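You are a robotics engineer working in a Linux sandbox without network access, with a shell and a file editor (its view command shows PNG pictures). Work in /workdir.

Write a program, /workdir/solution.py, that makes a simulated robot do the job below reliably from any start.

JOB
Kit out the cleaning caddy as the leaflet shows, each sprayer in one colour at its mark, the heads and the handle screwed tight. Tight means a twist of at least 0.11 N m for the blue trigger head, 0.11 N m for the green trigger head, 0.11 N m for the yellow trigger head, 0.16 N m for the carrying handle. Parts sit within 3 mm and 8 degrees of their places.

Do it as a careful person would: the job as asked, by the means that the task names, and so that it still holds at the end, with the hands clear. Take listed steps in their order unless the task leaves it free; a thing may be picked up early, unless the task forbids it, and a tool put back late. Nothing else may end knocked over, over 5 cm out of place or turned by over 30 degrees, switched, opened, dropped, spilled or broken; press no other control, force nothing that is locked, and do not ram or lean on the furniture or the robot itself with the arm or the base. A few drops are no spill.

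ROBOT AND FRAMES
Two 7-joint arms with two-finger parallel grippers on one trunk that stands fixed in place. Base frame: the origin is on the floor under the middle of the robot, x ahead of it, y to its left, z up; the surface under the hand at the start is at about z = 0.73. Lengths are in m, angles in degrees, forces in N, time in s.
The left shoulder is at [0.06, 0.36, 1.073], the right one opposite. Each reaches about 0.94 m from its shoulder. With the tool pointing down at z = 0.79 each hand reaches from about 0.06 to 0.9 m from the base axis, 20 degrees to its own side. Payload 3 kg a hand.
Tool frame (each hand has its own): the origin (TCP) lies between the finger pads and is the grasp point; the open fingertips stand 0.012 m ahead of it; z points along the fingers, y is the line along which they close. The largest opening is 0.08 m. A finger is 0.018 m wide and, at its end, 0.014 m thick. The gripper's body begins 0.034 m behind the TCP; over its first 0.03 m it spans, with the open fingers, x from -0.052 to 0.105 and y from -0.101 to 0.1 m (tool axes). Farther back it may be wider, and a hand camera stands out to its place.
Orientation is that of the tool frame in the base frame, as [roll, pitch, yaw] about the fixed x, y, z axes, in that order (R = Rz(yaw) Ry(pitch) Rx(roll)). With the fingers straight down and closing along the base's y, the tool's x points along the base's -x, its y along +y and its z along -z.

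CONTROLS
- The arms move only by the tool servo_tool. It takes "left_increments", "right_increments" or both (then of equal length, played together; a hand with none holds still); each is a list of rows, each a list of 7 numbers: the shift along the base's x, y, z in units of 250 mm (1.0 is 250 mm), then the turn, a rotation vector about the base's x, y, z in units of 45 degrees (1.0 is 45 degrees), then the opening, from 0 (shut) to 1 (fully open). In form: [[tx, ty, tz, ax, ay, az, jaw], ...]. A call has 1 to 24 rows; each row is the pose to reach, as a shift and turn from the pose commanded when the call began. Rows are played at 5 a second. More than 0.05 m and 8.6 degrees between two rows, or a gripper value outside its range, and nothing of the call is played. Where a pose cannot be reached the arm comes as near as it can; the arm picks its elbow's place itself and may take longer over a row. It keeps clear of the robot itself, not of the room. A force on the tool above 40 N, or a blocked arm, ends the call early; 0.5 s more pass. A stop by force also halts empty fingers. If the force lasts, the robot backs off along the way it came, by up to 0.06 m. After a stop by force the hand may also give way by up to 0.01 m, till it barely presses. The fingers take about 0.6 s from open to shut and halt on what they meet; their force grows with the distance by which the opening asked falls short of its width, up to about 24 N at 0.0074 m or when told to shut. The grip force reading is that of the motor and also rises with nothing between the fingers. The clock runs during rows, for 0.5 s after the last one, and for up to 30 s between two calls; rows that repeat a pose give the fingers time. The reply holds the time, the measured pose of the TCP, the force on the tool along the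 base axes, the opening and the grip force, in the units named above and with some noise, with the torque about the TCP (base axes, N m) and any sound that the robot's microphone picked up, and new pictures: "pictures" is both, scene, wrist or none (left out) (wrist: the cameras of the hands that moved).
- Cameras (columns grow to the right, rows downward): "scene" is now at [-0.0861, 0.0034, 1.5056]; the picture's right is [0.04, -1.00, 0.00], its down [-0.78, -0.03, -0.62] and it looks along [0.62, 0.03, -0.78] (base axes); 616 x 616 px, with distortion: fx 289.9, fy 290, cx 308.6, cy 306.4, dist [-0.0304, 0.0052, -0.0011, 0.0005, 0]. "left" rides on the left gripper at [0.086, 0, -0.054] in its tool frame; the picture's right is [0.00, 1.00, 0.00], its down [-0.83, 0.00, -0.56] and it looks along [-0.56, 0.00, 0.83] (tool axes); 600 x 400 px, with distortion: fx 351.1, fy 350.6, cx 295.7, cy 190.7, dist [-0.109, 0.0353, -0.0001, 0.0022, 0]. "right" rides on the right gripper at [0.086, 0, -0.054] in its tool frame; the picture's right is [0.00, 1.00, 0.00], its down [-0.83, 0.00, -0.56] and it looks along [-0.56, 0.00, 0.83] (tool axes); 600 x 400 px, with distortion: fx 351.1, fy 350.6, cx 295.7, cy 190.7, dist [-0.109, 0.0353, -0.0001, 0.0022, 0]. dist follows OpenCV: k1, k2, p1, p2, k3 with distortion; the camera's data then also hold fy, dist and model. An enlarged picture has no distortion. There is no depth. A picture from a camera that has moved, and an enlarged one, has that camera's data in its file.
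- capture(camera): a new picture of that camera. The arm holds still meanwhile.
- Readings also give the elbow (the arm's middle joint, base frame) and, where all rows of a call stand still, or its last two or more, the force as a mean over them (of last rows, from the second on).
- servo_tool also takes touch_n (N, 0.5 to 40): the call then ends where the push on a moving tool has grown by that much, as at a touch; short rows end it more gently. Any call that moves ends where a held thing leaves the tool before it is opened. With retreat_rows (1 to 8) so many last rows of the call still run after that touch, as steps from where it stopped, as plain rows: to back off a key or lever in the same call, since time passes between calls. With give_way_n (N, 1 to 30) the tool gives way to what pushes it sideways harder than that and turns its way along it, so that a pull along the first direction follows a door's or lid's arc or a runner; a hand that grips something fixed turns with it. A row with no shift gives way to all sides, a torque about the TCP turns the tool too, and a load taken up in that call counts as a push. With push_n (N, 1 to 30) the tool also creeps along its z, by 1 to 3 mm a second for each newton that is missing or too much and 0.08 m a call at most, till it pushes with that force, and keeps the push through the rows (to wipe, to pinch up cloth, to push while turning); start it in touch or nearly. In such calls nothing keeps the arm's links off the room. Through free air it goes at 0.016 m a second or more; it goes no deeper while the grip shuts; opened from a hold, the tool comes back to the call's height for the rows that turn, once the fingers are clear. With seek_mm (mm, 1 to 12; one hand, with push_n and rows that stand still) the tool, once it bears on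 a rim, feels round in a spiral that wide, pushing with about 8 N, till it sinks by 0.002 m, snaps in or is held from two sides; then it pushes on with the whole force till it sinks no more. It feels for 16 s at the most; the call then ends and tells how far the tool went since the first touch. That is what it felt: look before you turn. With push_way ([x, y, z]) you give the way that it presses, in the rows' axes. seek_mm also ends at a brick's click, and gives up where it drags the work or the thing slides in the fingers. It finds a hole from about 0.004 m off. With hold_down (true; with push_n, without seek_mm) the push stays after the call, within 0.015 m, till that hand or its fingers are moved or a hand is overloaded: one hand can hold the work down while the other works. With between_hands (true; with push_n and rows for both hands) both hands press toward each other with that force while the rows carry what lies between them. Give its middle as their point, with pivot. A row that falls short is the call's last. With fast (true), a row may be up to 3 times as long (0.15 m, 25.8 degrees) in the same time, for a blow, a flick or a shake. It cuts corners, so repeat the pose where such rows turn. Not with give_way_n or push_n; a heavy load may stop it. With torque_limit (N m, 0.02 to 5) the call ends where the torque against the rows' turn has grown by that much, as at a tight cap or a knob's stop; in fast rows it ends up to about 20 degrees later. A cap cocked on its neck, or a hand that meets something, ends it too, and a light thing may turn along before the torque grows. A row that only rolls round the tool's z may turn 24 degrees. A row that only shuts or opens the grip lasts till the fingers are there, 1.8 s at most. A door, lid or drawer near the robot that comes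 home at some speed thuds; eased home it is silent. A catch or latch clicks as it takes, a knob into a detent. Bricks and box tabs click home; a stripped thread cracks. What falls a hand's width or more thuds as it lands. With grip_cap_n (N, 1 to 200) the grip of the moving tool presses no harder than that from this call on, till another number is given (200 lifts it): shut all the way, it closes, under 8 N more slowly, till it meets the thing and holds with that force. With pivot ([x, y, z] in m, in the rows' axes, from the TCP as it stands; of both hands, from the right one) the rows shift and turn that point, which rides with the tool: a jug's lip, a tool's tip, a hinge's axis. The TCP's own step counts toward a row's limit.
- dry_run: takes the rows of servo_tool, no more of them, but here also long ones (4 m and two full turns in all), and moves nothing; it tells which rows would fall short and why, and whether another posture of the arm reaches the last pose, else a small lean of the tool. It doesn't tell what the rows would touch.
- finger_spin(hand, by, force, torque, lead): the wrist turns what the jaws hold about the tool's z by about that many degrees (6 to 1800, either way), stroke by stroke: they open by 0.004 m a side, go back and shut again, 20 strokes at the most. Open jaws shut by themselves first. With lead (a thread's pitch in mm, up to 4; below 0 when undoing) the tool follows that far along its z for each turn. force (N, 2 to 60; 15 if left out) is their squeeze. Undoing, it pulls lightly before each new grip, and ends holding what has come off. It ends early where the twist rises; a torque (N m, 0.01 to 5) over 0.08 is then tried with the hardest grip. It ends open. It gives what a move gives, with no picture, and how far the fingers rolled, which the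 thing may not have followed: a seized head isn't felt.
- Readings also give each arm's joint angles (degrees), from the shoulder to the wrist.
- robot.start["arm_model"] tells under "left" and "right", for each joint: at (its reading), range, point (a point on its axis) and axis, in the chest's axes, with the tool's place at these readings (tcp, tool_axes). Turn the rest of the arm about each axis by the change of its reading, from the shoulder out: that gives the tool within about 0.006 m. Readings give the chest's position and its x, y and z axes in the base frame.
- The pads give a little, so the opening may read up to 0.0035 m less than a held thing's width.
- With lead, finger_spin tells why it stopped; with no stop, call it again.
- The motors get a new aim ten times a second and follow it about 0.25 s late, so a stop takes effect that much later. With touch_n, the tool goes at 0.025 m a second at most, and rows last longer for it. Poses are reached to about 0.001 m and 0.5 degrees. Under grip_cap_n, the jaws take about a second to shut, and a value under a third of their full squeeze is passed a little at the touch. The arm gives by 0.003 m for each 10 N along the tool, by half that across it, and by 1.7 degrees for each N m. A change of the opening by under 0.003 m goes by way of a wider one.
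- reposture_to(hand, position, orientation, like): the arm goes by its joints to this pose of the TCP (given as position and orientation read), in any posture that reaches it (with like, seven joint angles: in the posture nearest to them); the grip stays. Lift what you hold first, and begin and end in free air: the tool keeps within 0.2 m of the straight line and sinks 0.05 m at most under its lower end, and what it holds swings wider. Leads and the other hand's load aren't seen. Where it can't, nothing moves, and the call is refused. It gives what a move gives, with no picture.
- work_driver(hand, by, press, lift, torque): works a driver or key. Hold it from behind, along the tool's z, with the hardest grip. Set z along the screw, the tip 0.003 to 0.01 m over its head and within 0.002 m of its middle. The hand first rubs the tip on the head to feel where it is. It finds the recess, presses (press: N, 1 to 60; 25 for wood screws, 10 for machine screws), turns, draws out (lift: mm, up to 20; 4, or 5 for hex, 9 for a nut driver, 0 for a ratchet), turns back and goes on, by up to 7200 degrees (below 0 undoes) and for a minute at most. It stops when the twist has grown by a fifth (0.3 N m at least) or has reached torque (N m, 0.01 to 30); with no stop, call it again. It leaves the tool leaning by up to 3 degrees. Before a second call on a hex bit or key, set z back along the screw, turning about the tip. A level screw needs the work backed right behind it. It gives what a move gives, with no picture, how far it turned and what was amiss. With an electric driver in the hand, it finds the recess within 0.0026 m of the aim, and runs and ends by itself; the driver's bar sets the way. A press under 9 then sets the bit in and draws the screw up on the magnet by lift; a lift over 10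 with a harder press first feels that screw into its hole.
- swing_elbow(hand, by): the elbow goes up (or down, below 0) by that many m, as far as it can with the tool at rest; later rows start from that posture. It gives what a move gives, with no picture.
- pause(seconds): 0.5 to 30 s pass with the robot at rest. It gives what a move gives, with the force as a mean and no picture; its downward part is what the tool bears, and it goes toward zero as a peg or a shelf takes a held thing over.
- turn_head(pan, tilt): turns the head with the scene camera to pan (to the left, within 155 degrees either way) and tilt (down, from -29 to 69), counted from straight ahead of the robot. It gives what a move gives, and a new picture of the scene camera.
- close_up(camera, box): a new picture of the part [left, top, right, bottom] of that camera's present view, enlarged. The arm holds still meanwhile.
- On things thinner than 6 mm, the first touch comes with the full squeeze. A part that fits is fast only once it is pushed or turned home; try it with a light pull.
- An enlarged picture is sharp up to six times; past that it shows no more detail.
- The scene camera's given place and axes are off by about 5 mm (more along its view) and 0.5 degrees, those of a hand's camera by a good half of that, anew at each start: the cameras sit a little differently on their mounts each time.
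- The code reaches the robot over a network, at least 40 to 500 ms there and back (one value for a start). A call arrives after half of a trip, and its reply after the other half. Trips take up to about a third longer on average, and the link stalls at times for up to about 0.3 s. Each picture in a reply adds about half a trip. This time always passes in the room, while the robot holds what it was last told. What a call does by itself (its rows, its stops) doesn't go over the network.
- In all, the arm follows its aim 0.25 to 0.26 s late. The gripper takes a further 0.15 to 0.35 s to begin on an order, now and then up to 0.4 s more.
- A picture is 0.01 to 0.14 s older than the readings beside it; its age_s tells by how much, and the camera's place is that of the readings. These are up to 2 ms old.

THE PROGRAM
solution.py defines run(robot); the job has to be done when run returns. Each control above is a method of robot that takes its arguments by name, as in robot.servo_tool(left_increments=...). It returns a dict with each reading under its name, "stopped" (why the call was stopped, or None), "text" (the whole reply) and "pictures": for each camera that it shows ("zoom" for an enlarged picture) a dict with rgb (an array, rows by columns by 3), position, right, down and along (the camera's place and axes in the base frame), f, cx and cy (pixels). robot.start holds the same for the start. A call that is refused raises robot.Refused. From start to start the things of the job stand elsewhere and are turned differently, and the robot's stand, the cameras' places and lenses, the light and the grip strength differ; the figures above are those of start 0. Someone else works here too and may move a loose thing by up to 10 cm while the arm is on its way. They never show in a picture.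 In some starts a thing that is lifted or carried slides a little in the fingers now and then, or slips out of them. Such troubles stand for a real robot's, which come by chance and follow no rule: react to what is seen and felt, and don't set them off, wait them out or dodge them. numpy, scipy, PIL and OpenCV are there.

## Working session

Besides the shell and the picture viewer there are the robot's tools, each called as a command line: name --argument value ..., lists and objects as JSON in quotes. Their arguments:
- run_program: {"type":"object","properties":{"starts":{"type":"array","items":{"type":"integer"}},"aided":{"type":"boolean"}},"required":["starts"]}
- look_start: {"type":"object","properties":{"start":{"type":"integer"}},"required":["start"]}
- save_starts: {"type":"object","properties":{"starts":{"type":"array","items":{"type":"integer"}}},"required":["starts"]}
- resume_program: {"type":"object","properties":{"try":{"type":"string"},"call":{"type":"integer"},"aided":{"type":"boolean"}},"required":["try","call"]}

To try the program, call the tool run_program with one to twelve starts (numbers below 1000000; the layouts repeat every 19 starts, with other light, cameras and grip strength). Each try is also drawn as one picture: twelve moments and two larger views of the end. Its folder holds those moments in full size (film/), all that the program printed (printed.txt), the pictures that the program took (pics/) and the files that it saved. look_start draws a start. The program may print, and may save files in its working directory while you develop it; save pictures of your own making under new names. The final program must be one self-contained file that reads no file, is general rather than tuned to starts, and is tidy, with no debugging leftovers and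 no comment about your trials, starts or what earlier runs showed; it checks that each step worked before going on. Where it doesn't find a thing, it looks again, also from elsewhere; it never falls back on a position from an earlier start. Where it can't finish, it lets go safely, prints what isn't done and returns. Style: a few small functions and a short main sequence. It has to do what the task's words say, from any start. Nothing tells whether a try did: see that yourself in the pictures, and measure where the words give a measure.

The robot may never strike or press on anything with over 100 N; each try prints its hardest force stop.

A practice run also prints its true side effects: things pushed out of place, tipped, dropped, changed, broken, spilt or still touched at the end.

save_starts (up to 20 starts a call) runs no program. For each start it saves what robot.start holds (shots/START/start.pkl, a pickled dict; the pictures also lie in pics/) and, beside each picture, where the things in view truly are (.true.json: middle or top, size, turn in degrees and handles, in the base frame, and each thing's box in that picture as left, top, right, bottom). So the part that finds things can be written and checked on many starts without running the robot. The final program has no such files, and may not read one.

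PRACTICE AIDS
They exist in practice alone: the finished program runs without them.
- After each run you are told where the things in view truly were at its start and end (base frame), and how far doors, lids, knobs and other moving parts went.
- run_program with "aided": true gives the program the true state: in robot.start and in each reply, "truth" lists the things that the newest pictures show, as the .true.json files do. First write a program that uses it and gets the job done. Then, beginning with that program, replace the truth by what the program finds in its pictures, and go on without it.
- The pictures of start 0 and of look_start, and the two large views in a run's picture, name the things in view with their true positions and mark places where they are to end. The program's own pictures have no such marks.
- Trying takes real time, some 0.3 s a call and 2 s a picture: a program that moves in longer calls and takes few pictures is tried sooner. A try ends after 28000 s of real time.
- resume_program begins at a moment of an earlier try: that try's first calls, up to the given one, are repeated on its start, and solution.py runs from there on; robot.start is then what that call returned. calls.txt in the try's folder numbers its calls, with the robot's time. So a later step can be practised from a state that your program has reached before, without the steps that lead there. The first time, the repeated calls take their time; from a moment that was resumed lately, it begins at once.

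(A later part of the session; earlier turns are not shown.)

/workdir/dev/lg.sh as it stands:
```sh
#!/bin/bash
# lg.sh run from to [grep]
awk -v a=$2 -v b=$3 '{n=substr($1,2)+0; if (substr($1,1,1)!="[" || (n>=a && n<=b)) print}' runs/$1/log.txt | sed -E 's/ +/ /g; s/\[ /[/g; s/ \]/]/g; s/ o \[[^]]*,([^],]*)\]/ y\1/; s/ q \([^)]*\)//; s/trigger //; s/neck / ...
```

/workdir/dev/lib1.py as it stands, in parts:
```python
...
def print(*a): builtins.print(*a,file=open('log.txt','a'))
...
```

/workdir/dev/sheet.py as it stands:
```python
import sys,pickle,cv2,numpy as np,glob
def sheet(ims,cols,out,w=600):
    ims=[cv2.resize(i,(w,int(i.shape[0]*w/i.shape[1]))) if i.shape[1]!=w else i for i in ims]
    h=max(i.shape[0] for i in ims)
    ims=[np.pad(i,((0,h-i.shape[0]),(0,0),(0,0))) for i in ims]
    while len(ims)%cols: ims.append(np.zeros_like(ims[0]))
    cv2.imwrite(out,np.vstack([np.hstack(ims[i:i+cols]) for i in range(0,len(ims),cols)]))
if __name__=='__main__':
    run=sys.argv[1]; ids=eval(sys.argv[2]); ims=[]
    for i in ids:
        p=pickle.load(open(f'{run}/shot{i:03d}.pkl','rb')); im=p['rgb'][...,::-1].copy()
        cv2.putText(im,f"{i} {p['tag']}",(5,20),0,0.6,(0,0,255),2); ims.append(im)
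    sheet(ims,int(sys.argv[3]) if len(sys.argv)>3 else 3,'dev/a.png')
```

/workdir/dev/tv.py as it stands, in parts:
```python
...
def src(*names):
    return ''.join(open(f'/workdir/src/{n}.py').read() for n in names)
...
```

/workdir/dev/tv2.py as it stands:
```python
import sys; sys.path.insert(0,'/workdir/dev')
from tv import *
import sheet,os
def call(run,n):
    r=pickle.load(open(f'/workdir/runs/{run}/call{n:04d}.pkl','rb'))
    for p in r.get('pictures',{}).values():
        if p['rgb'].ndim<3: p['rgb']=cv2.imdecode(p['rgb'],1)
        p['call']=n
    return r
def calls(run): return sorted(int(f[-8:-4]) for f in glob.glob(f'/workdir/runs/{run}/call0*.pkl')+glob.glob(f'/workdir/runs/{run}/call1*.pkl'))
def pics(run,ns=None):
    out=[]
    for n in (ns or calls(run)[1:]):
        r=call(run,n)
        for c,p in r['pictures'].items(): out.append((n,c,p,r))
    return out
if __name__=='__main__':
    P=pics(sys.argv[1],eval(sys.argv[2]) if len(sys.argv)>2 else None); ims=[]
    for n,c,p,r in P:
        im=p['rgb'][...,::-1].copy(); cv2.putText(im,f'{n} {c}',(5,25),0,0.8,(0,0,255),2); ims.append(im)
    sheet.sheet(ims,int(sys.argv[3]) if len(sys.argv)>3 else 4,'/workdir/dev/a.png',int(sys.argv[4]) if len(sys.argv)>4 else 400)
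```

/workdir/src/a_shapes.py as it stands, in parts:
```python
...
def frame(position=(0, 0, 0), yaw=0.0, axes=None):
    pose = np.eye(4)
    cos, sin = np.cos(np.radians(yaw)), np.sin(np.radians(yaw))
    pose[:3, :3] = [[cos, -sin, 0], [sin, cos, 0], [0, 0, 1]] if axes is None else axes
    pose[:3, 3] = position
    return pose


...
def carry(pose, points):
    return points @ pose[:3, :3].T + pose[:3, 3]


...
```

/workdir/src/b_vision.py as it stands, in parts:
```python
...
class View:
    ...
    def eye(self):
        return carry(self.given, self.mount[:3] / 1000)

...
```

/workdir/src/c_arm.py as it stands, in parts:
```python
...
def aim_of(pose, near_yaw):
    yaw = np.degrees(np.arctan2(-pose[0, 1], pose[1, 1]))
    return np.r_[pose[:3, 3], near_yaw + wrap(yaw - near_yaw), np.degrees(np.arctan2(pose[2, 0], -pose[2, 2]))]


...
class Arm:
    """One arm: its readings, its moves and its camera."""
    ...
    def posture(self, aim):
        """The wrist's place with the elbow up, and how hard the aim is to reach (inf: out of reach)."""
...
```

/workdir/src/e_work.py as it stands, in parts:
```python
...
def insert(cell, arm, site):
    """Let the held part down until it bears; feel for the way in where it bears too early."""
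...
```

run_program --starts '[0,1,3]' --aided true

```text
start 0: the program ran to its end; ended at 1592 s after 465 calls; force stops 0; side effects: none; picture: runs/018_start0/film.png
truly, at the start (base frame, m): cleaning caddy middle [0.585, -0.007, 0.751], turned -90.0 degrees; blue-banded bottle middle [0.698, 0.273, 0.782], turned -62.0 degrees; blue neck ring middle [0.463, 0.136, 0.734], turned 170.0 degrees; dip tube middle [0.558, 0.411, 0.797], turned -87.0 degrees; green-banded bottle middle [0.445, 0.044, 0.782], turned -3.0 degrees; green neck ring middle [0.433, 0.343, 0.734], turned 123.0 degrees; dip tube middle [0.561, 0.361, 0.797], turned -87.0 degrees; yellow-banded bottle middle [0.534, 0.205, 0.782], turned -99.0 degrees; yellow neck ring middle [0.375, 0.011, 0.734], turned 55.0 degrees; dip tube middle [0.563, 0.311, 0.797], turned -87.0 degrees; pumice block middle [0.596, -0.364, 0.748], turned 96.0 degrees; round scrubbing brush middle [0.727, -0.06, 0.76], turned 53.0 degrees; small orange funnel middle [0.44, -0.086, 0.759], turned -18.0 degrees; blue trigger head middle [0.441, -0.269, 0.756], turned -82.0 degrees; green trigger head middle [0.524, -0.42, 0.756], turned -71.0 degrees; yellow trigger head middle [0.527, -0.291, 0.756], turned -58.0 degrees
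truly, at the end (base frame, m): cleaning caddy middle [0.585, -0.007, 0.751], turned -90.0 degrees; blue-banded bottle middle [0.625, 0.094, 0.79], turned -91.0 degrees; blue neck ring middle [0.625, 0.094, 0.82], turned 166.0 degrees; dip tube middle [0.558, 0.411, 0.797], turned -87.0 degrees; green-banded bottle middle [0.624, -0.008, 0.79], turned 0.0 degrees; green neck ring middle [0.624, -0.008, 0.82], turned 120.0 degrees; dip tube middle [0.625, -0.008, 0.803], turned -91.0 degrees; yellow-banded bottle middle [0.624, -0.107, 0.79], turned -90.0 degrees; yellow neck ring middle [0.623, -0.107, 0.82], turned 57.0 degrees; dip tube middle [0.624, 0.094, 0.803], turned -90.0 degrees; pumice block middle [0.596, -0.364, 0.748], turned 96.0 degrees; round scrubbing brush middle [0.727, -0.06, 0.76], turned 53.0 degrees; small orange funnel middle [0.44, -0.086, 0.759], turned -18.0 degrees; blue trigger head middle [0.441, -0.269, 0.756], turned -82.0 degrees; green trigger head middle [0.524, -0.42, 0.756], turned -71.0 degrees; yellow trigger head middle [0.527, -0.291, 0.756], turned -58.0 degrees
Setback: the dip tube of the green bottle is not seated.
Setback: the green bottle is gone from its place.
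Setback: the green bottle is nowhere to be seen.
Setback: the green bottle is nowhere to be seen.
Setback: the green bottle is nowhere to be seen.
Setback: the green bottle is nowhere to be seen.
Setback: the green bottle is nowhere to be seen.
Setback: the green bottle is nowhere to be seen.
Setback: the green bottle is nowhere to be seen.
Setback: the green bottle is nowhere to be seen.
Setback: the green bottle is nowhere to be seen.
Setback: the green bottle is nowhere to be seen.
Setback: the green bottle is nowhere to be seen.
Setback: the green bottle is nowhere to be seen.
Stopped: too many setbacks. Not done: dip tube of the green bottle, dip tube of the yellow bottle, blue trigger head, green trigger head, yellow trigger head, handle, brush, pumice, funnel.

start 1: the program ran to its end; ended at 743 s after 251 calls; force stops 1, the hardest at 40 N; side effects: none; picture: runs/018_start1/film.png
truly, at the start (base frame, m): cleaning caddy middle [0.439, 0.038, 0.751], turned -6.0 degrees; blue-banded bottle middle [0.602, 0.206, 0.782], turned 107.0 degrees; blue neck ring middle [0.324, 0.37, 0.734], turned -81.0 degrees; dip tube middle [0.63, 0.467, 0.797], turned -118.0 degrees; green-banded bottle middle [0.395, 0.4, 0.782], turned 131.0 degrees; green neck ring middle [0.387, 0.193, 0.734], turned -138.0 degrees; dip tube middle [0.606, 0.423, 0.797], turned -118.0 degrees; yellow-banded bottle middle [0.398, 0.3, 0.782], turned 2.0 degrees; yellow neck ring middle [0.476, 0.174, 0.734], turned 62.0 degrees; dip tube middle [0.582, 0.379, 0.797], turned -118.0 degrees; pumice block middle [0.577, -0.155, 0.748], turned -90.0 degrees; round scrubbing brush middle [0.597, -0.276, 0.76], turned 79.0 degrees; small orange funnel middle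 [0.492, -0.312, 0.759], turned -177.0 degrees; blue trigger head middle [0.49, -0.134, 0.756], turned -29.0 degrees; green trigger head middle [0.343, -0.309, 0.756], turned -159.0 degrees; yellow trigger head middle [0.362, -0.118, 0.756], turned -165.0 degrees
truly, at the end (base frame, m): cleaning caddy middle [0.438, 0.04, 0.751], turned -7.0 degrees; blue-banded bottle middle [0.343, 0.091, 0.79], turned 82.0 degrees; blue neck ring middle [0.342, 0.092, 0.82], turned -94.0 degrees; green-banded bottle middle [0.442, 0.08, 0.79], turned 81.0 degrees; green neck ring middle [0.442, 0.08, 0.82], turned -136.0 degrees; yellow-banded bottle middle [0.542, 0.068, 0.79], turned -10.0 degrees; yellow neck ring middle [0.541, 0.068, 0.82], turned 66.0 degrees; pumice block middle [0.577, -0.155, 0.748], turned -90.0 degrees; round scrubbing brush middle [0.542, -0.012, 0.768], turned 146.0 degrees; small orange funnel middle [0.492, -0.312, 0.759], turned -177.0 degrees; blue trigger head middle [0.334, 0.092, 0.854], turned -4.0 degrees; green trigger head middle [0.434, 0.081, 0.854], turned -7.0 degrees; yellow trigger head middle [0.533, 0.069, 0.854], turned -8.0 degrees; carrying handle middle [0.435, 0.015, 0.838], turned -12.0 degrees; tube rack middle [0.606, 0.423, 0.783], turned -118.0 degrees
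Setback: the green trigger head is gone from its place.
Setback: the green trigger head is gone from its place.
Setback: the green trigger head is gone from its place.
Setback: the arm fell short.
Setback: stopped in row 18 (left hand): the force on the tool passed its limit at 40 N (the readings are from after the stop); the commanded pose is now the measured one.
Setback: the green trigger head is gone from its place.
Setback: the handle has moved.
Setback: the hand met something on its way to the pumice.
Setback: the hand met something on its way to the pumice.
Setback: the hand met something on its way to the pumice.
Setback: the hand met something on its way to the pumice.
Setback: the hand met something on its way to the pumice.
Setback: the hand met something on its way to the pumice.
Setback: the hand met something on its way to the pumice.
Setback: the hand met something on its way to the pumice.
Setback: the hand met something on its way to the pumice.
Setback: the hand met something on its way to the pumice.
Setback: the hand met something on its way to the pumice.
Setback: the hand met something on its way to the pumice.
Setback: the hand met something on its way to the pumice.
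Setback: the hand met something on its way to the pumice.
Stopped: too many setbacks. Not done: pumice, funnel.

start 3: the program ran to its end; ended at 1364 s after 441 calls; force stops 0; side effects: none; picture: runs/018_start3/film.png
truly, at the start (base frame, m): cleaning caddy middle [0.452, -0.004, 0.751], turned 97.0 degrees; blue-banded bottle middle [0.649, 0.155, 0.782], turned 58.0 degrees; blue neck ring middle [0.309, 0.353, 0.734], turned 146.0 degrees; dip tube middle [0.599, 0.368, 0.797], turned -93.0 degrees; green-banded bottle middle [0.686, 0.268, 0.782], turned 102.0 degrees; green neck ring middle [0.449, 0.502, 0.734], turned -132.0 degrees; dip tube middle [0.596, 0.318, 0.797], turned -93.0 degrees; yellow-banded bottle middle [0.386, 0.405, 0.782], turned -20.0 degrees; yellow neck ring middle [0.415, 0.286, 0.734], turned -7.0 degrees; dip tube middle [0.593, 0.268, 0.797], turned -93.0 degrees; pumice block middle [0.546, -0.394, 0.748], turned -50.0 degrees; round scrubbing brush middle [0.638, 0.035, 0.76], turned 87.0 degrees; small orange funnel middle [0.673, -0.392, 0.759], turned -92.0 degrees; blue trigger head middle [0.349, -0.254, 0.756], turned 103.0 degrees; green trigger head middle [0.407, -0.38, 0.756], turned 156.0 degrees; yellow trigger head middle [0.457, -0.244, 0.756], turned 40.0 degrees
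truly, at the end (base frame, m): cleaning caddy middle [0.452, -0.004, 0.751], turned 97.0 degrees; blue-banded bottle middle [0.423, -0.108, 0.79], turned 7.0 degrees; blue neck ring middle [0.423, -0.108, 0.82], turned 138.0 degrees; dip tube middle [0.599, 0.368, 0.797], turned -94.0 degrees; green-banded bottle middle [0.411, -0.009, 0.79], turned 97.0 degrees; green neck ring middle [0.411, -0.009, 0.82], turned -129.0 degrees; dip tube middle [0.412, -0.01, 0.803], turned -98.0 degrees; yellow-banded bottle middle [0.4, 0.09, 0.79], turned 7.0 degrees; yellow neck ring middle [0.4, 0.09, 0.82], turned -13.0 degrees; dip tube middle [0.423, -0.109, 0.803], turned -98.0 degrees; pumice block middle [0.546, -0.394, 0.748], turned -50.0 degrees; round scrubbing brush middle [0.638, 0.035, 0.76], turned 87.0 degrees; small orange funnel middle [0.673, -0.392, 0.759], turned -92.0 degrees; blue trigger head middle [0.349, -0.254, 0.756], turned 103.0 degrees; green trigger head middle [0.407, -0.38, 0.756], turned 156.0 degrees; yellow trigger head middle [0.457, -0.244, 0.756], turned 40.0 degrees
Setback: the dip tube of the green bottle is not seated.
Setback: the green bottle is gone from its place.
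Setback: the green bottle is nowhere to be seen.
Setback: the green bottle is nowhere to be seen.
Setback: the green bottle is nowhere to be seen.
Setback: the green bottle is nowhere to be seen.
Setback: the green bottle is nowhere to be seen.
Setback: the green bottle is nowhere to be seen.
Setback: the green bottle is nowhere to be seen.
Setback: the green bottle is nowhere to be seen.
Setback: the green bottle is nowhere to be seen.
Setback: the green bottle is nowhere to be seen.
Setback: the green bottle is nowhere to be seen.
Setback: the green bottle is nowhere to be seen.
Stopped: too many setbacks. Not done: dip tube of the green bottle, dip tube of the yellow bottle, blue trigger head, green trigger head, yellow trigger head, handle, brush, pumice, funnel.
```

```bash
cd /workdir; for r in 0 3 1; do echo == $r; dev/lg.sh 018_start$r 0 240 'touch |sought|settled|SETBACK|tightened' | sed -E 's/SETBACK the/SB/; s/touch [a-z ]*/T/; s/sought [a-z ]*/S/; s/settled //; s/([0-9]\.[0-9])[0-9]/\1/g' | cut -c1-90 | awk '!(/nowhere/)' | paste - - | head -30; done
```

```text
== 0
[24 87] T[0.3 0.8 16.4]	[25 98] S[-4.3 -0.0 -0.7]
[26 101] blue bottle 0.8 [-0.1 0.7 -0.1] 0.1 -0.2	[32 118] T[0.5 -0.3 0.0]
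[33 120] green bottle 0.8 [0.2 -0.8 -0.5] 0.2 -0.5	[39 138] T[0.6 -0.1 16.9]
[40 152] S[0.5 0.4 -0.8]	[41 154] yellow bottle 0.8 [0.1 -1.1 -0.2] 0.5 0.7
[48 173] T[0.4 -0.5 -0.0]	[49 176] blue ring 0.8 [-0.0 0.0 -0.3] 1.1 -0.3
[56 196] T[1.3 0.1 -0.1]	[57 198] green ring 0.9 [-0.2 -0. -0.8] 1.1 0.2
[64 218] T[0.4 0.2 -0.9]	[65 220] yellow ring 0.8 [-0.6 0.3 -0.7] 1.0 -0.7
[71 239] T[-0.1 0.0 -0.0]	[72 242] blue tube 0.6 [-0.2 0.0 0.5] 0.6 0.2
[78 261] T[2.1 0.5 0.2]	[79 264] green tube 0.5 [-4.4 2.4 9.7] 2.9 -4.2
[79 264] SB green tube is not seated	[80 266] SB green bottle is gone from its place
== 3
[24 82] T[-0.1 0.2 0.1]	[25 84] blue bottle 0.9 [-0.5 0.4 0.1] 0.0 -0.1
[31 101] T[-0.6 0.1 17.2]	[32 111] S[-0.4 0.3 0.6]
[33 113] green bottle 0.9 [-0.2 0.0 -0.0] 0.1 0.0	[39 129] T[1.0 -0.9 16.7]
[40 134] S[1.0 0.5 0.2]	[41 137] yellow bottle 0.8 [0.3 0.4 -0.2] 0.1 0.2
[48 157] T[-0.4 -0.3 0.1]	[49 160] green ring 0.9 [-0.3 -0.4 -0.3] 1.3 0.8
[56 178] T[-0.0 0.1 0.1]	[57 180] yellow ring 0.9 [-0.2 -0.0 -0.3] 1.7 0.1
[64 199] T[0.1 -0.7 0.1]	[65 202] blue ring 0.8 [0.9 -0.3 -0.3] 0.6 0.7
[71 221] T[0.2 -1.3 -0.0]	[72 223] blue tube 0.6 [0.1 -0.1 0.1] 0.6 -0.2
[78 242] T[1.3 -1.5 -0.2]	[79 244] green tube 0.6 [0.9 -4.1 4.6] 2.8 -0.8
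[79 244] SB green tube is not seated	[80 246] SB green bottle is gone from its place
== 1
[24 82] T[0.1 -0.3 17.0]	[25 87] S[0.7 -0.4 0.6]
[26 90] blue bottle 0.8 [-0.4 -0.6 -0.1] 0.1 -0.4	[32 106] T[0.4 0.0 0.3]
[33 108] green bottle 0.9 [0.5 0.0 0.0] 0.0 0.0	[39 123] T[0.4 0.4 0.2]
[40 125] yellow bottle 0.8 [0.3 0.3 -0.3] 0.3 0.4	[47 144] T[0.2 -1.2 0.1]
[48 146] green ring 0.9 [0.0 -0.1 -0.1] 1.0 0.5	[55 163] T[0.7 0.4 0.8]
[56 165] yellow ring 0.9 [0.1 0.0 -0.1] 1.0 -0.9	[63 184] T[-0.5 -0.2 -0.9]
[64 187] blue ring 0.9 [-0.4 -0.2 -0.9] 0.2 -0.6	[70 205] T[1.5 -0.6 -0.0]
[71 207] blue tube 0.5 [0.2 0. 0.4] 0.5 0.0	[77 226] T[0.6 -0.4 0.4]
[78 228] green tube 0.5 [0.1 0.0 0.3] 0.0 0.3	[84 247] T[1.1 -0.6 0.3]
[85 249] yellow tube 0.5 [0.1 -0.0 0.2] 0.2 0.2	[91 264] T[0.8 0.1 1.2]
[103 299] tightened blue head 735.8 (0 0.1 0.2 0.2)	[104 301] blue head 0.6 [0.3 0.3 0.7] 1.3 -178.9
[106 308] SB green head is gone from its place	[116 337] T[-0.5 -0.7 1.0]
[129 373] tightened yellow head 738.5 (0 0.0 0.2 0.2 0.4)	[130 375] yellow head 0.5 [-1.7 0.3 -0.9] 0.7 177.9
[134 390] SB green head is gone from its place	[141 412] SB green head is gone from its place
[151 444] SB arm fell short	[152 448] SETBACK stopped in row 18 (left hand): the force on the tool passed its limit at
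[157 458] T[0.2 0.2 0.4]	[158 460] green head 0.9 [0.6 0.8 -0.7] 0.4 -0.2
[160 466] SB green head is gone from its place	[167 485] T[-1.0 1.0 1.1]
[180 522] tightened green head 737.6 (0 0.0 0.1 0.1 0.3)	[181 524] green head 0.6 [-0.1 -0.1 -0.1] 1.3 179.1
[182 526] SB handle has moved	[189 547] T[-0.3 -0.5 1.3]
[213 621] tightened handle 1438.1 (0 0.1 0.1 0.1 0.2 0.2 0.2 0.2)	[214 623] handle 0.7 [0.2 0.2 -0.2] 0.1 -1.1
[220 640] T[-0.5 0.0 0.6]	[221 642] brush 0.8 [-0.1 -0.1 0.1] 0.2 0.3
[224 656] SB hand met something on its way to the pumice	[226 662] SB hand met something on its way to the pumice
[228 668] SB hand met something on its way to the pumice	[230 674] SB hand met something on its way to the pumice
[232 680] SB hand met something on its way to the pumice	[234 687] SB hand met something on its way to the pumice
[236 693] SB hand met something on its way to the pumice	[238 699] SB hand met something on its way to the pumice
[240 706] SB hand met something on its way to the pumice	
```

```bash
cd /workdir && dev/lg.sh 018_start0 76 80; python dev/sf.py 018_start0 "[(79,'tube'),(80,'green bottle'),(24,'blue bottle'),(22,'blue bottle')]" 4 380; cp dev/a.png dev/b.png; dev/lg.sh 018_start0 22 25;  dev/lg.sh 018_start1 105 108; python dev/sf.py 018_start1 "[(105,'green trig'),(106,'green trig'),(134,'green trig'),(141,'green trig'),(160,'green trig'),(223,'pumice'),(182,'handle'),(181,'green trig')]" 4 380; python -c "
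import cv2,numpy as np; cv2.imwrite('dev/a.png',np.vstack([cv2.imread('dev/b.png'),cv2.imread('dev/a.png')]))"
```

```text
[76 254] L 19 p [0.6225,-0.0078,0.9534] y119.7 F [0.0,0.9,-0.4] w 11.1 
[76 254] fit green tube q0.89 d [0.7 0.2 -0.5] ERR [0.3 0.4 0.2] yaw 0.0 tilt 0.1/0 
[76 254] fit caddy q0.91 d [-0.3 0.2 0.] ERR [0. 0.6 0.] yaw -0.3
[76 254] shows caddy 0.51
[76 254] fit green bottle q0.79 d [-0.3 -0.3 0.] ERR [0.6 0.2 0.1] yaw -0.2
[77 256] L 1 p [0.6225,-0.0077,0.9536] y119.7 F [0.9,0.4,0.2] w 11.1 
[77 256] above green tube [-1.39 -0.67 96.04]
[78 261] L 22 t4 p [0.626,-0.0065,0.8578] y119.6 F [-0.5,0.4,0.5] w 11.1 22 (left hand): the force on the tool changed by as much as was a 
[78 261] touch green tube [2.11 0.53 0.24]
[79 264] L 7 p [0.6254,-0.0067,0.9024] y120.2 F [-0.3,-0.1,-0.7] w 24.8 
[79 264] fit caddy q0.94 d [0.4 -0.1 0.] ERR [0.4 0.5 0.] yaw -0.3
[79 264] shows caddy 0.50
[79 264] fit green tube q0.49 d [-0. 0. 0.4] ERR [0. 0.2 0.8] yaw 0.0 tilt 0.2/0 
[79 264] fit green tube q0.57 d [-0. -0.1 -0.7] ERR [-4.1 5.1 10.] yaw 0.0 tilt 3.0/0 
[79 264] settled green tube 0.57 [-4.43 2.4 9.7] 2.96 -4.21
[79 264] SETBACK the green tube is not seated
[79 264] ADVANCE
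[79 264] plan green tube left 0.04 (-64.42 -60.21 0)
[80 266] L 2 p [0.6211,0.0002,0.9064] y115.6 F [0.5,-0.8,-0.6] w 26.9 
[80 266] fit green bottle q0.84 d [0.2 -1. -0.3] ERR [1.1 -0.4 -0.2] yaw -0.1 tilt 0.6/0 
[80 266] shows green bottle -0.27
[80 266] SETBACK the green bottle is gone from its place
[22 84] L 16 p [0.6286,0.0931,0.8641] y-165.2 F [0.9,-0.8,-0.2] w 26.9 
[22 84] fit blue bottle q0.92 d [-0.3 -0. -0.3] ERR [0.8 1.1 -0.4] yaw 0.1 tilt 0.1/0 
[22 84] fit caddy q0.92 d [-0.2 0.5 0.] ERR [0.1 0.6 0.] yaw -0.3
[22 84] shows caddy 0.40
[23 85] L 1 p [0.6283,0.0927,0.8631] y-165.7 F [-0.3,0.2,0.4] w 26.9 
[23 85] above blue bottle [1.78 -0.62 29.53]
[24 87] L 9 t4 p [0.6264,0.094,0.85] y-165.6 F [1.0,0.3,-1.4] w 26.9 6 (left hand): the force on the tool changed by as much as was as 
[24 87] touch blue bottle [0.36 0.81 16.43]
[25 98] L 2 {'push_n': 6, 'seek_mm': 3} p [0.6255,0.0945,0.8327] y-167.0 F [0.4,0.2,1.0] w 26.9 2 (left hand): it sank and bears again, or is held from two sides (the lef
[25 98] sought blue bottle [-4.32 -0.07 -0.77]
[105 305] L 15 p [0.3365,-0.3128,0.815] y22.1 F [-0.1,0.4,0.4] w 36.1 
[105 305] fit green head q0.96 d [-0.3 1. 0.] ERR [-0. -0. 0.3] yaw 0.0
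[105 305] shows green head 0.44
[105 305] shows yellow head 0.00
[105 305] shows funnel 0.00
[106 308] L 11 t6 p [0.3341,-0.3125,0.7731] y21.2 F [-0.3,-1.2,0.0] w 36.1 
[106 308] fit green head q0.88 d [-0.1 0.2 0.] ERR [-0.2 0.2 0.3] yaw 0.2
[106 308] shows green head -0.08
[106 308] search green head 1 (0.34 0.33 0.31 0.27 0.23)
[106 308] fit green head q0.31 d [-0.9 -4.7 0.] ERR [-31. -33.5 0.3] yaw -88.6
[106 308] fit green head q0.40 d [0.3 1. 0.] ERR [-21.6 -12.2 0.3] yaw -39.2
[106 308] fit green head q0.13 d [0.8 1.2 0.] ERR [-12.3 -47.6 0.3] yaw -43.8
[106 308] fit green head q0.27 d [-0.1 0.5 0.] ERR [-21.5 -11.2 0.3] yaw -35.4
[106 308] SETBACK the green head is gone from its place
[107 314] L 24 p [0.4686,0.4445,1.0771] y111.2 F [0.0,0.3,-0.3] w 36.1 
[108 315] L 2 p [0.4805,0.5203,1.0987] y120.3 F [0.4,-0.6,0.1] w 36.1 
```

View /workdir/dev/a.png

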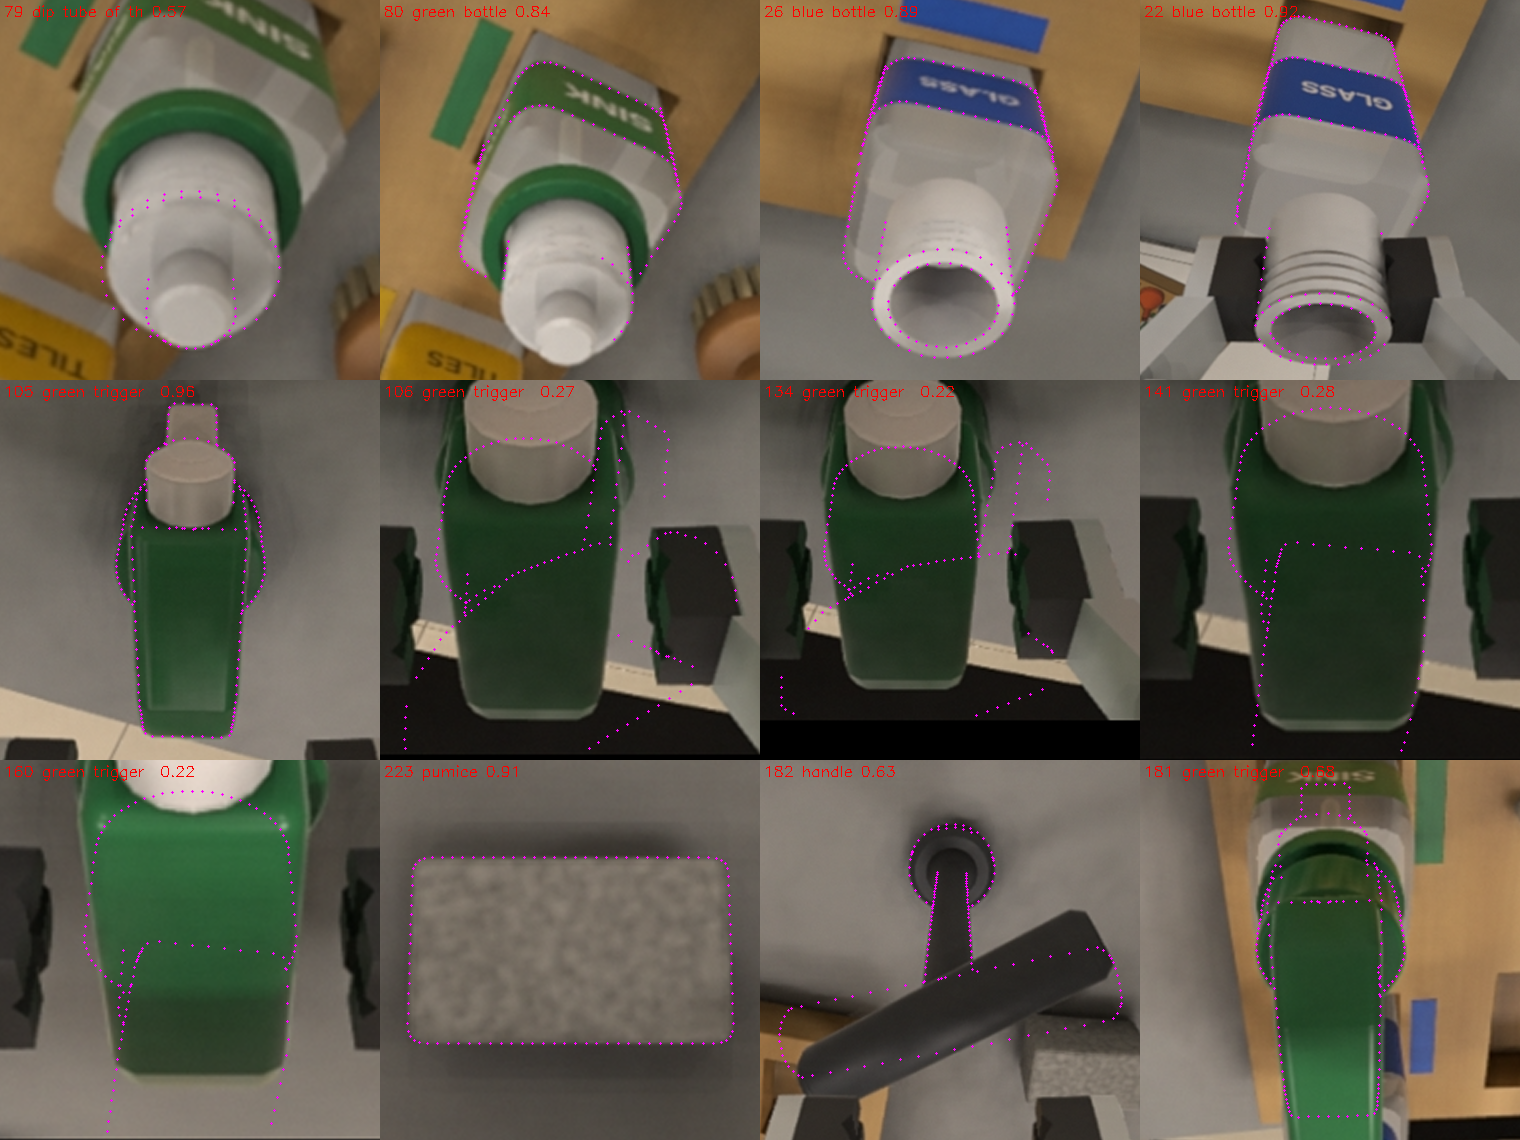

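```bash
cd /workdir && grep -E "^\[(14[2-9]|15[0-3]|22[2-6]) " runs/018_start1/log.txt | grep -E "\] [LR] |plan|SETB" | sed 's/Tz [-0-9.]*//' | cut -c1-200; dev/lg.sh 018_start1 182 184; python dev/tv2.py 018_start1 "[223,224,153,154]" 4 380
```

```text
[142 418] L 24  p [0.4677,0.4448,1.0777] o [-179.8,0.1,111.2] F [-1.1,-0.8,-0.1]  w 36.1 q (-14 -23 2 141 1 61 -81)  
[143 419] L 2  p [0.4817,0.5196,1.0966] o [-179.9,0.1,120.3] F [0.3,-0.4,-0.1]  w 36.1 q (-18 -17 -2 133 0 63 -80)  
[144 422] R 10  p [0.3933,-0.2584,1.1205] o [-179.9,-24.0,-180.0] F [0.0,-0.4,0.1]  w 79.8 q (43 -24 -25 131 -1 93 21)  
[144 422] plan green trigger head left 4.01 (-158.33 9.12 0)
[145 424] R 9  p [0.4794,-0.5197,1.0997] o [179.8,0.2,-119.8] F [-0.3,0.8,0.6]  w 79.8 q (45 -36 -56 132 -31 72 -55)  
[146 430] L 24  p [0.3365,-0.314,0.8415] o [179.9,-0.1,21.6] F [-0.2,0.1,0.1]  w 36.1 q (45 52 30 79 -29 55 -75)  
[147 431] L 2  p [0.3359,-0.3129,0.8126] o [179.9,-0.1,21.6] F [-0.3,-0.4,0.1]  w 36.1 q (45 55 29 79 -30 52 -75)  
[148 434] L 11 {'touch_n': 6} p [0.3346,-0.3103,0.774] o [179.9,-0.1,21.1] F [-0.5,-0.6,0.5]  w 36.1 q (46 58 27 79 -31 49 -75)  
[149 435] L 2  p [0.3346,-0.3103,0.7741] o [179.9,-0.1,21.1] F [0.0,-0.7,-0.3]  w 19.6 q (46 58 27 79 -31 49 -75)  
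[150 441] L 24  p [0.4164,-0.0244,0.9387] o [179.8,-0.5,145.0] F [0.3,-0.8,-0.3]  w 18.7 q (30 7 17 131 -3 42 14)  
[151 444] L 10  p [0.4452,0.0743,0.9112] o [-179.7,0.6,-171.1] F [1.7,1.9,27.4]  w 18.9 q (25 3 11 141 -1 34 46)  
[151 444] SETBACK the arm fell short
[152 448] L 18  p [0.401,0.444,0.7871] o [179.5,-0.9,-179.7] F [0.4,0.3,-0.9]  w 18.9 q (1 11 -11 162 13 7 -22) 18 (left hand): the force on the tool passed its limit at 40 N (t 
[152 448] SETBACK stopped in row 18 (left hand): the force on the tool passed its limit at 40 N (the readings are from after the stop); the commanded pose is now the measured one
[153 452] L 10  p [0.4015,0.4396,0.7863] o [-179.8,0.1,179.8] F [0.0,-0.7,13.6]  w 18.9 q (4 11 -11 162 23 6 -30)  
[222 648] R 16  p [0.48,-0.5161,1.098] o [180.0,-0.1,-120.0] F [0.8,0.1,-0.4]  w 44.2 q (24 -24 -40 133 -17 66 -66)  
[223 653] L 24  p [0.5396,-0.1542,0.8085] o [-179.8,-43.9,0.2] F [0.1,-0.2,0.8]  w 75.1 q (17 52 40 100 -103 54 -60)  
[224 656] L 15 {'touch_n': 6} p [0.5596,-0.1639,0.7913] o [178.9,-44.1,0.9] F [0.0,-0.4,-0.9]  w 75.1 q (17 57 40 94 -105 53 -61) 12 (left hand): the arm was blocked (forearm on something outside (the
[224 656] SETBACK the hand met something on its way to the pumice
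[224 656] plan pumice left 9.61 (-179.63 -96.83 44)
[225 659] L 10  p [0.5382,-0.1529,0.8068] o [-179.7,-43.8,0.2] F [-0.2,0.0,0.0]  w 75.1 q (17 52 40 100 -103 54 -59)  (the left forearm leant on something, up to 8 N hardest press of base, trunk or ar
[226 662] L 15 {'touch_n': 6} p [0.5572,-0.1631,0.7914] o [179.1,-44.0,0.3] F [-0.6,-0.2,-0.5]  w 75.1 q (18 56 39 95 -105 53 -61) 11 (left hand): the arm was blocked (forearm on something outside (th
[226 662] SETBACK the hand met something on its way to the pumice
[226 662] plan pumice left 9.77 (-179.70 -96.83 44)
[182 526] L 8 p [0.663,-0.0783,0.9186] y5.2 F [-0.6,0.8,-0.7] w 33.9 
[182 526] fit handle q0.40 d [-0.7 0.4 0.] 
[182 526] fit handle q0.20 d [-0.4 -1.3 0.] 
[182 526] shows handle 0.44
[182 526] search handle 1 (0.61 0.60 0.49 0.44 0.42)
[182 526] fit handle q0.73 d [-0.1 0.1 0.] 
[182 526] fit handle q0.63 d [-0.7 -0.1 0.] 
[182 526] SETBACK the handle has moved
[182 526] ADVANCE
[182 526] plan handle right 1.25 (107.72 169.15 0)
[183 531] L 17 p [0.4823,0.5215,1.103] y120.4 F [0.1,-0.7,0.8] w 33.9 
[184 534] R 14 p [0.6688,-0.0714,0.9187] y-72.5 F [0.2,-1.0,-0.3] w 32.7 
[184 534] fit handle q0.36 d [0.5 -0.1 0.] 
[184 534] fit handle q0.44 d [-0.7 0. 0.] 
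[184 534] shows handle 0.68
[184 534] search handle 1 (0.71 0.69 0.65 0.51 0.50)
[184 534] fit handle q0.86 d [-0.7 0.3 0.] 
[184 534] fit handle q0.63 d [-0. 0.1 0.] 
[184 534] shows brush 0.00
[184 534] shows pumice 0.17
```

View /workdir/runs/018_start1/film.png

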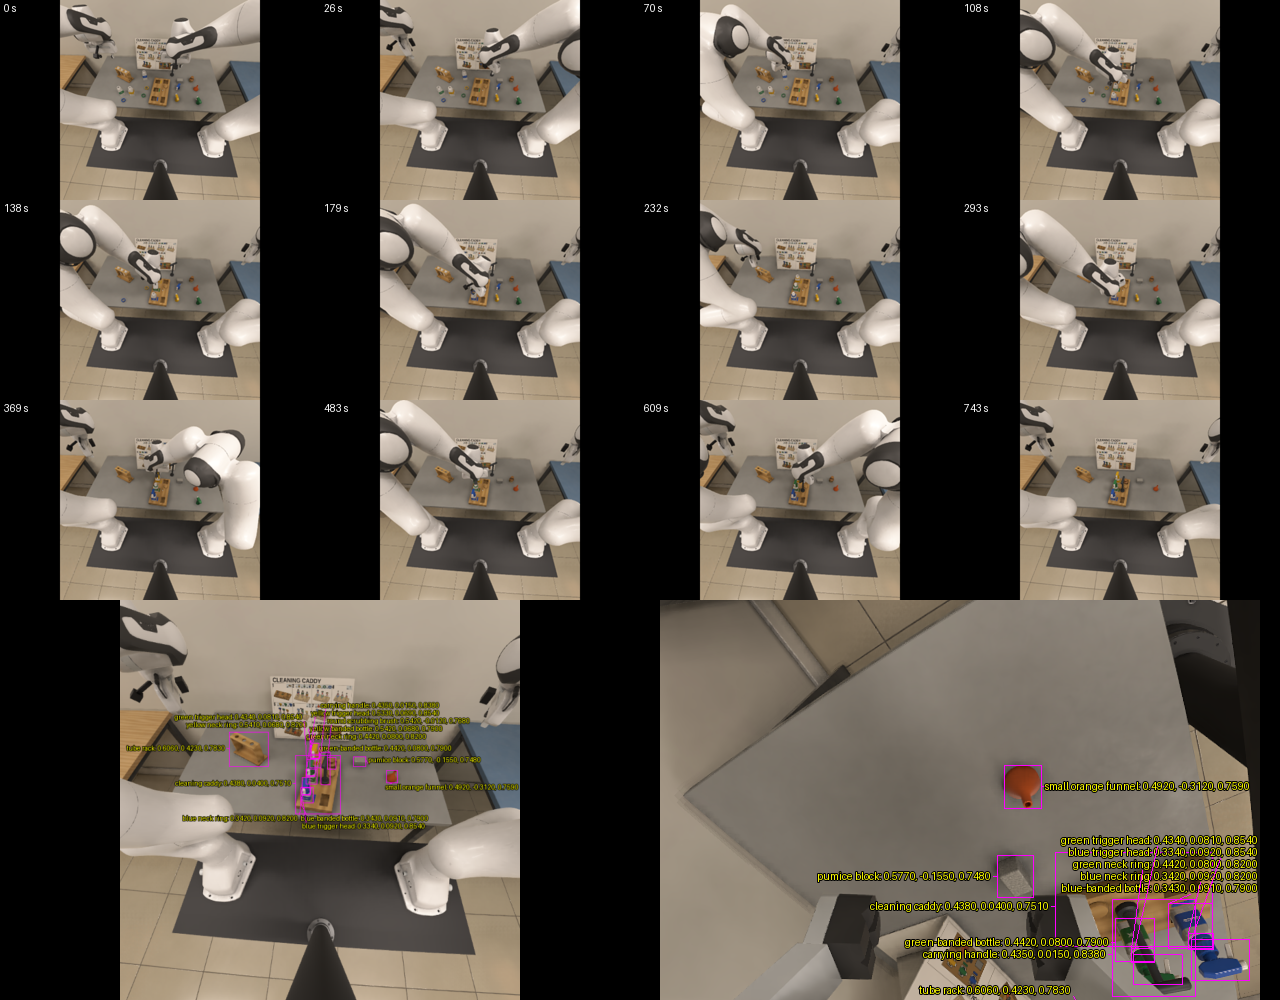

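```bash
cd /workdir && python dev/tv2.py 018_start1 "[148,151,153]" 3 500; dev/lg.sh 018_start1 153 157 "fit green h"; cat > dev/fk.py <<'EOF'
import sys; sys.path.insert(0,'/workdir/dev')
from tv2 import *
exec(src('a_shapes','b_vision','c_arm','d_cell','e_work')); g=globals()
def joints_xyz(start,side,q):
    m=start['arm_model'][side]; T=np.eye(4); P=[]; A=[]
    for p,a,at,x in zip(m['point'],m['axis'],m['at'],q):
        P.append(carry(T,np.array(p))); A.append(T[:3,:3]@a)
        R=Rotation.from_rotvec(np.radians(x-at)*np.array(a)).as_matrix(); T=T@frame(np.array(p)-R@p,axes=R)
    return np.array(P)+start['chest position'],np.array(A),carry(T,np.array(m['tcp']))+start['chest position']
class Fake:
    def __init__(s,st): s.start=st
if __name__=='__main__':
    np.set_printoptions(precision=3)
    run='018_start1'; st=call(run,0); r=call(run,224); P,A,t=joints_xyz(st,'left',r['left_joint angles']); print(P,t,r['left_elbow'])
    arm=Arm(Fake(st),'left'); arm.reply=r; print(arm.posture(aim_of(arm.pose,-180)),arm.debug)
    print(r['stopped'])
EOF
python dev/fk.py
```

```text
[153 452] fit green head q0.34 d [1.1 0.1 -2.7] ERR [-1.2 -0.3 8.8] yaw 0.5 tilt 0.3/12 
[153 452] fit green head q0.55 d [-1.9 0.2 1.] ERR [1.3 -0.3 1.7] yaw 0.2 tilt 3.8/12 
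[154 454] fit green head q0.64 d [-0.6 0.1 0.2] ERR [1.2 -0.2 1.8] yaw -0.3 tilt 0.3/8 
[154 454] fit green head q0.77 d [0.8 0. -0.6] ERR [0.8 -0.4 0.1] yaw 0.3 tilt 8.1/8 
[155 455] fit green head q0.79 d [-0.2 0.2 0.2] ERR [0.5 -0.5 -0.8] yaw 1.0 tilt 0.2/1 
[[ 0.06   0.36   1.073]
 [ 0.06   0.36   1.073]
 [ 0.313  0.278  1.244]
 [ 0.329  0.217  1.191]
 [ 0.446 -0.084  0.968]
 [ 0.446 -0.084  0.968]
 [ 0.49  -0.163  0.863]] [ 0.559 -0.163  0.791] [0.3288, 0.2185, 1.1901]
(array([ 0.441, -0.084,  0.965]), np.float64(0.014490750000000049)) (np.float64(0.5949541145647668), np.float64(31.05710046732711), np.float64(-75.52573944785402))
stopped in row 12 (left hand): the arm was blocked (forearm on something outside); the commanded pose is now the measured one
```

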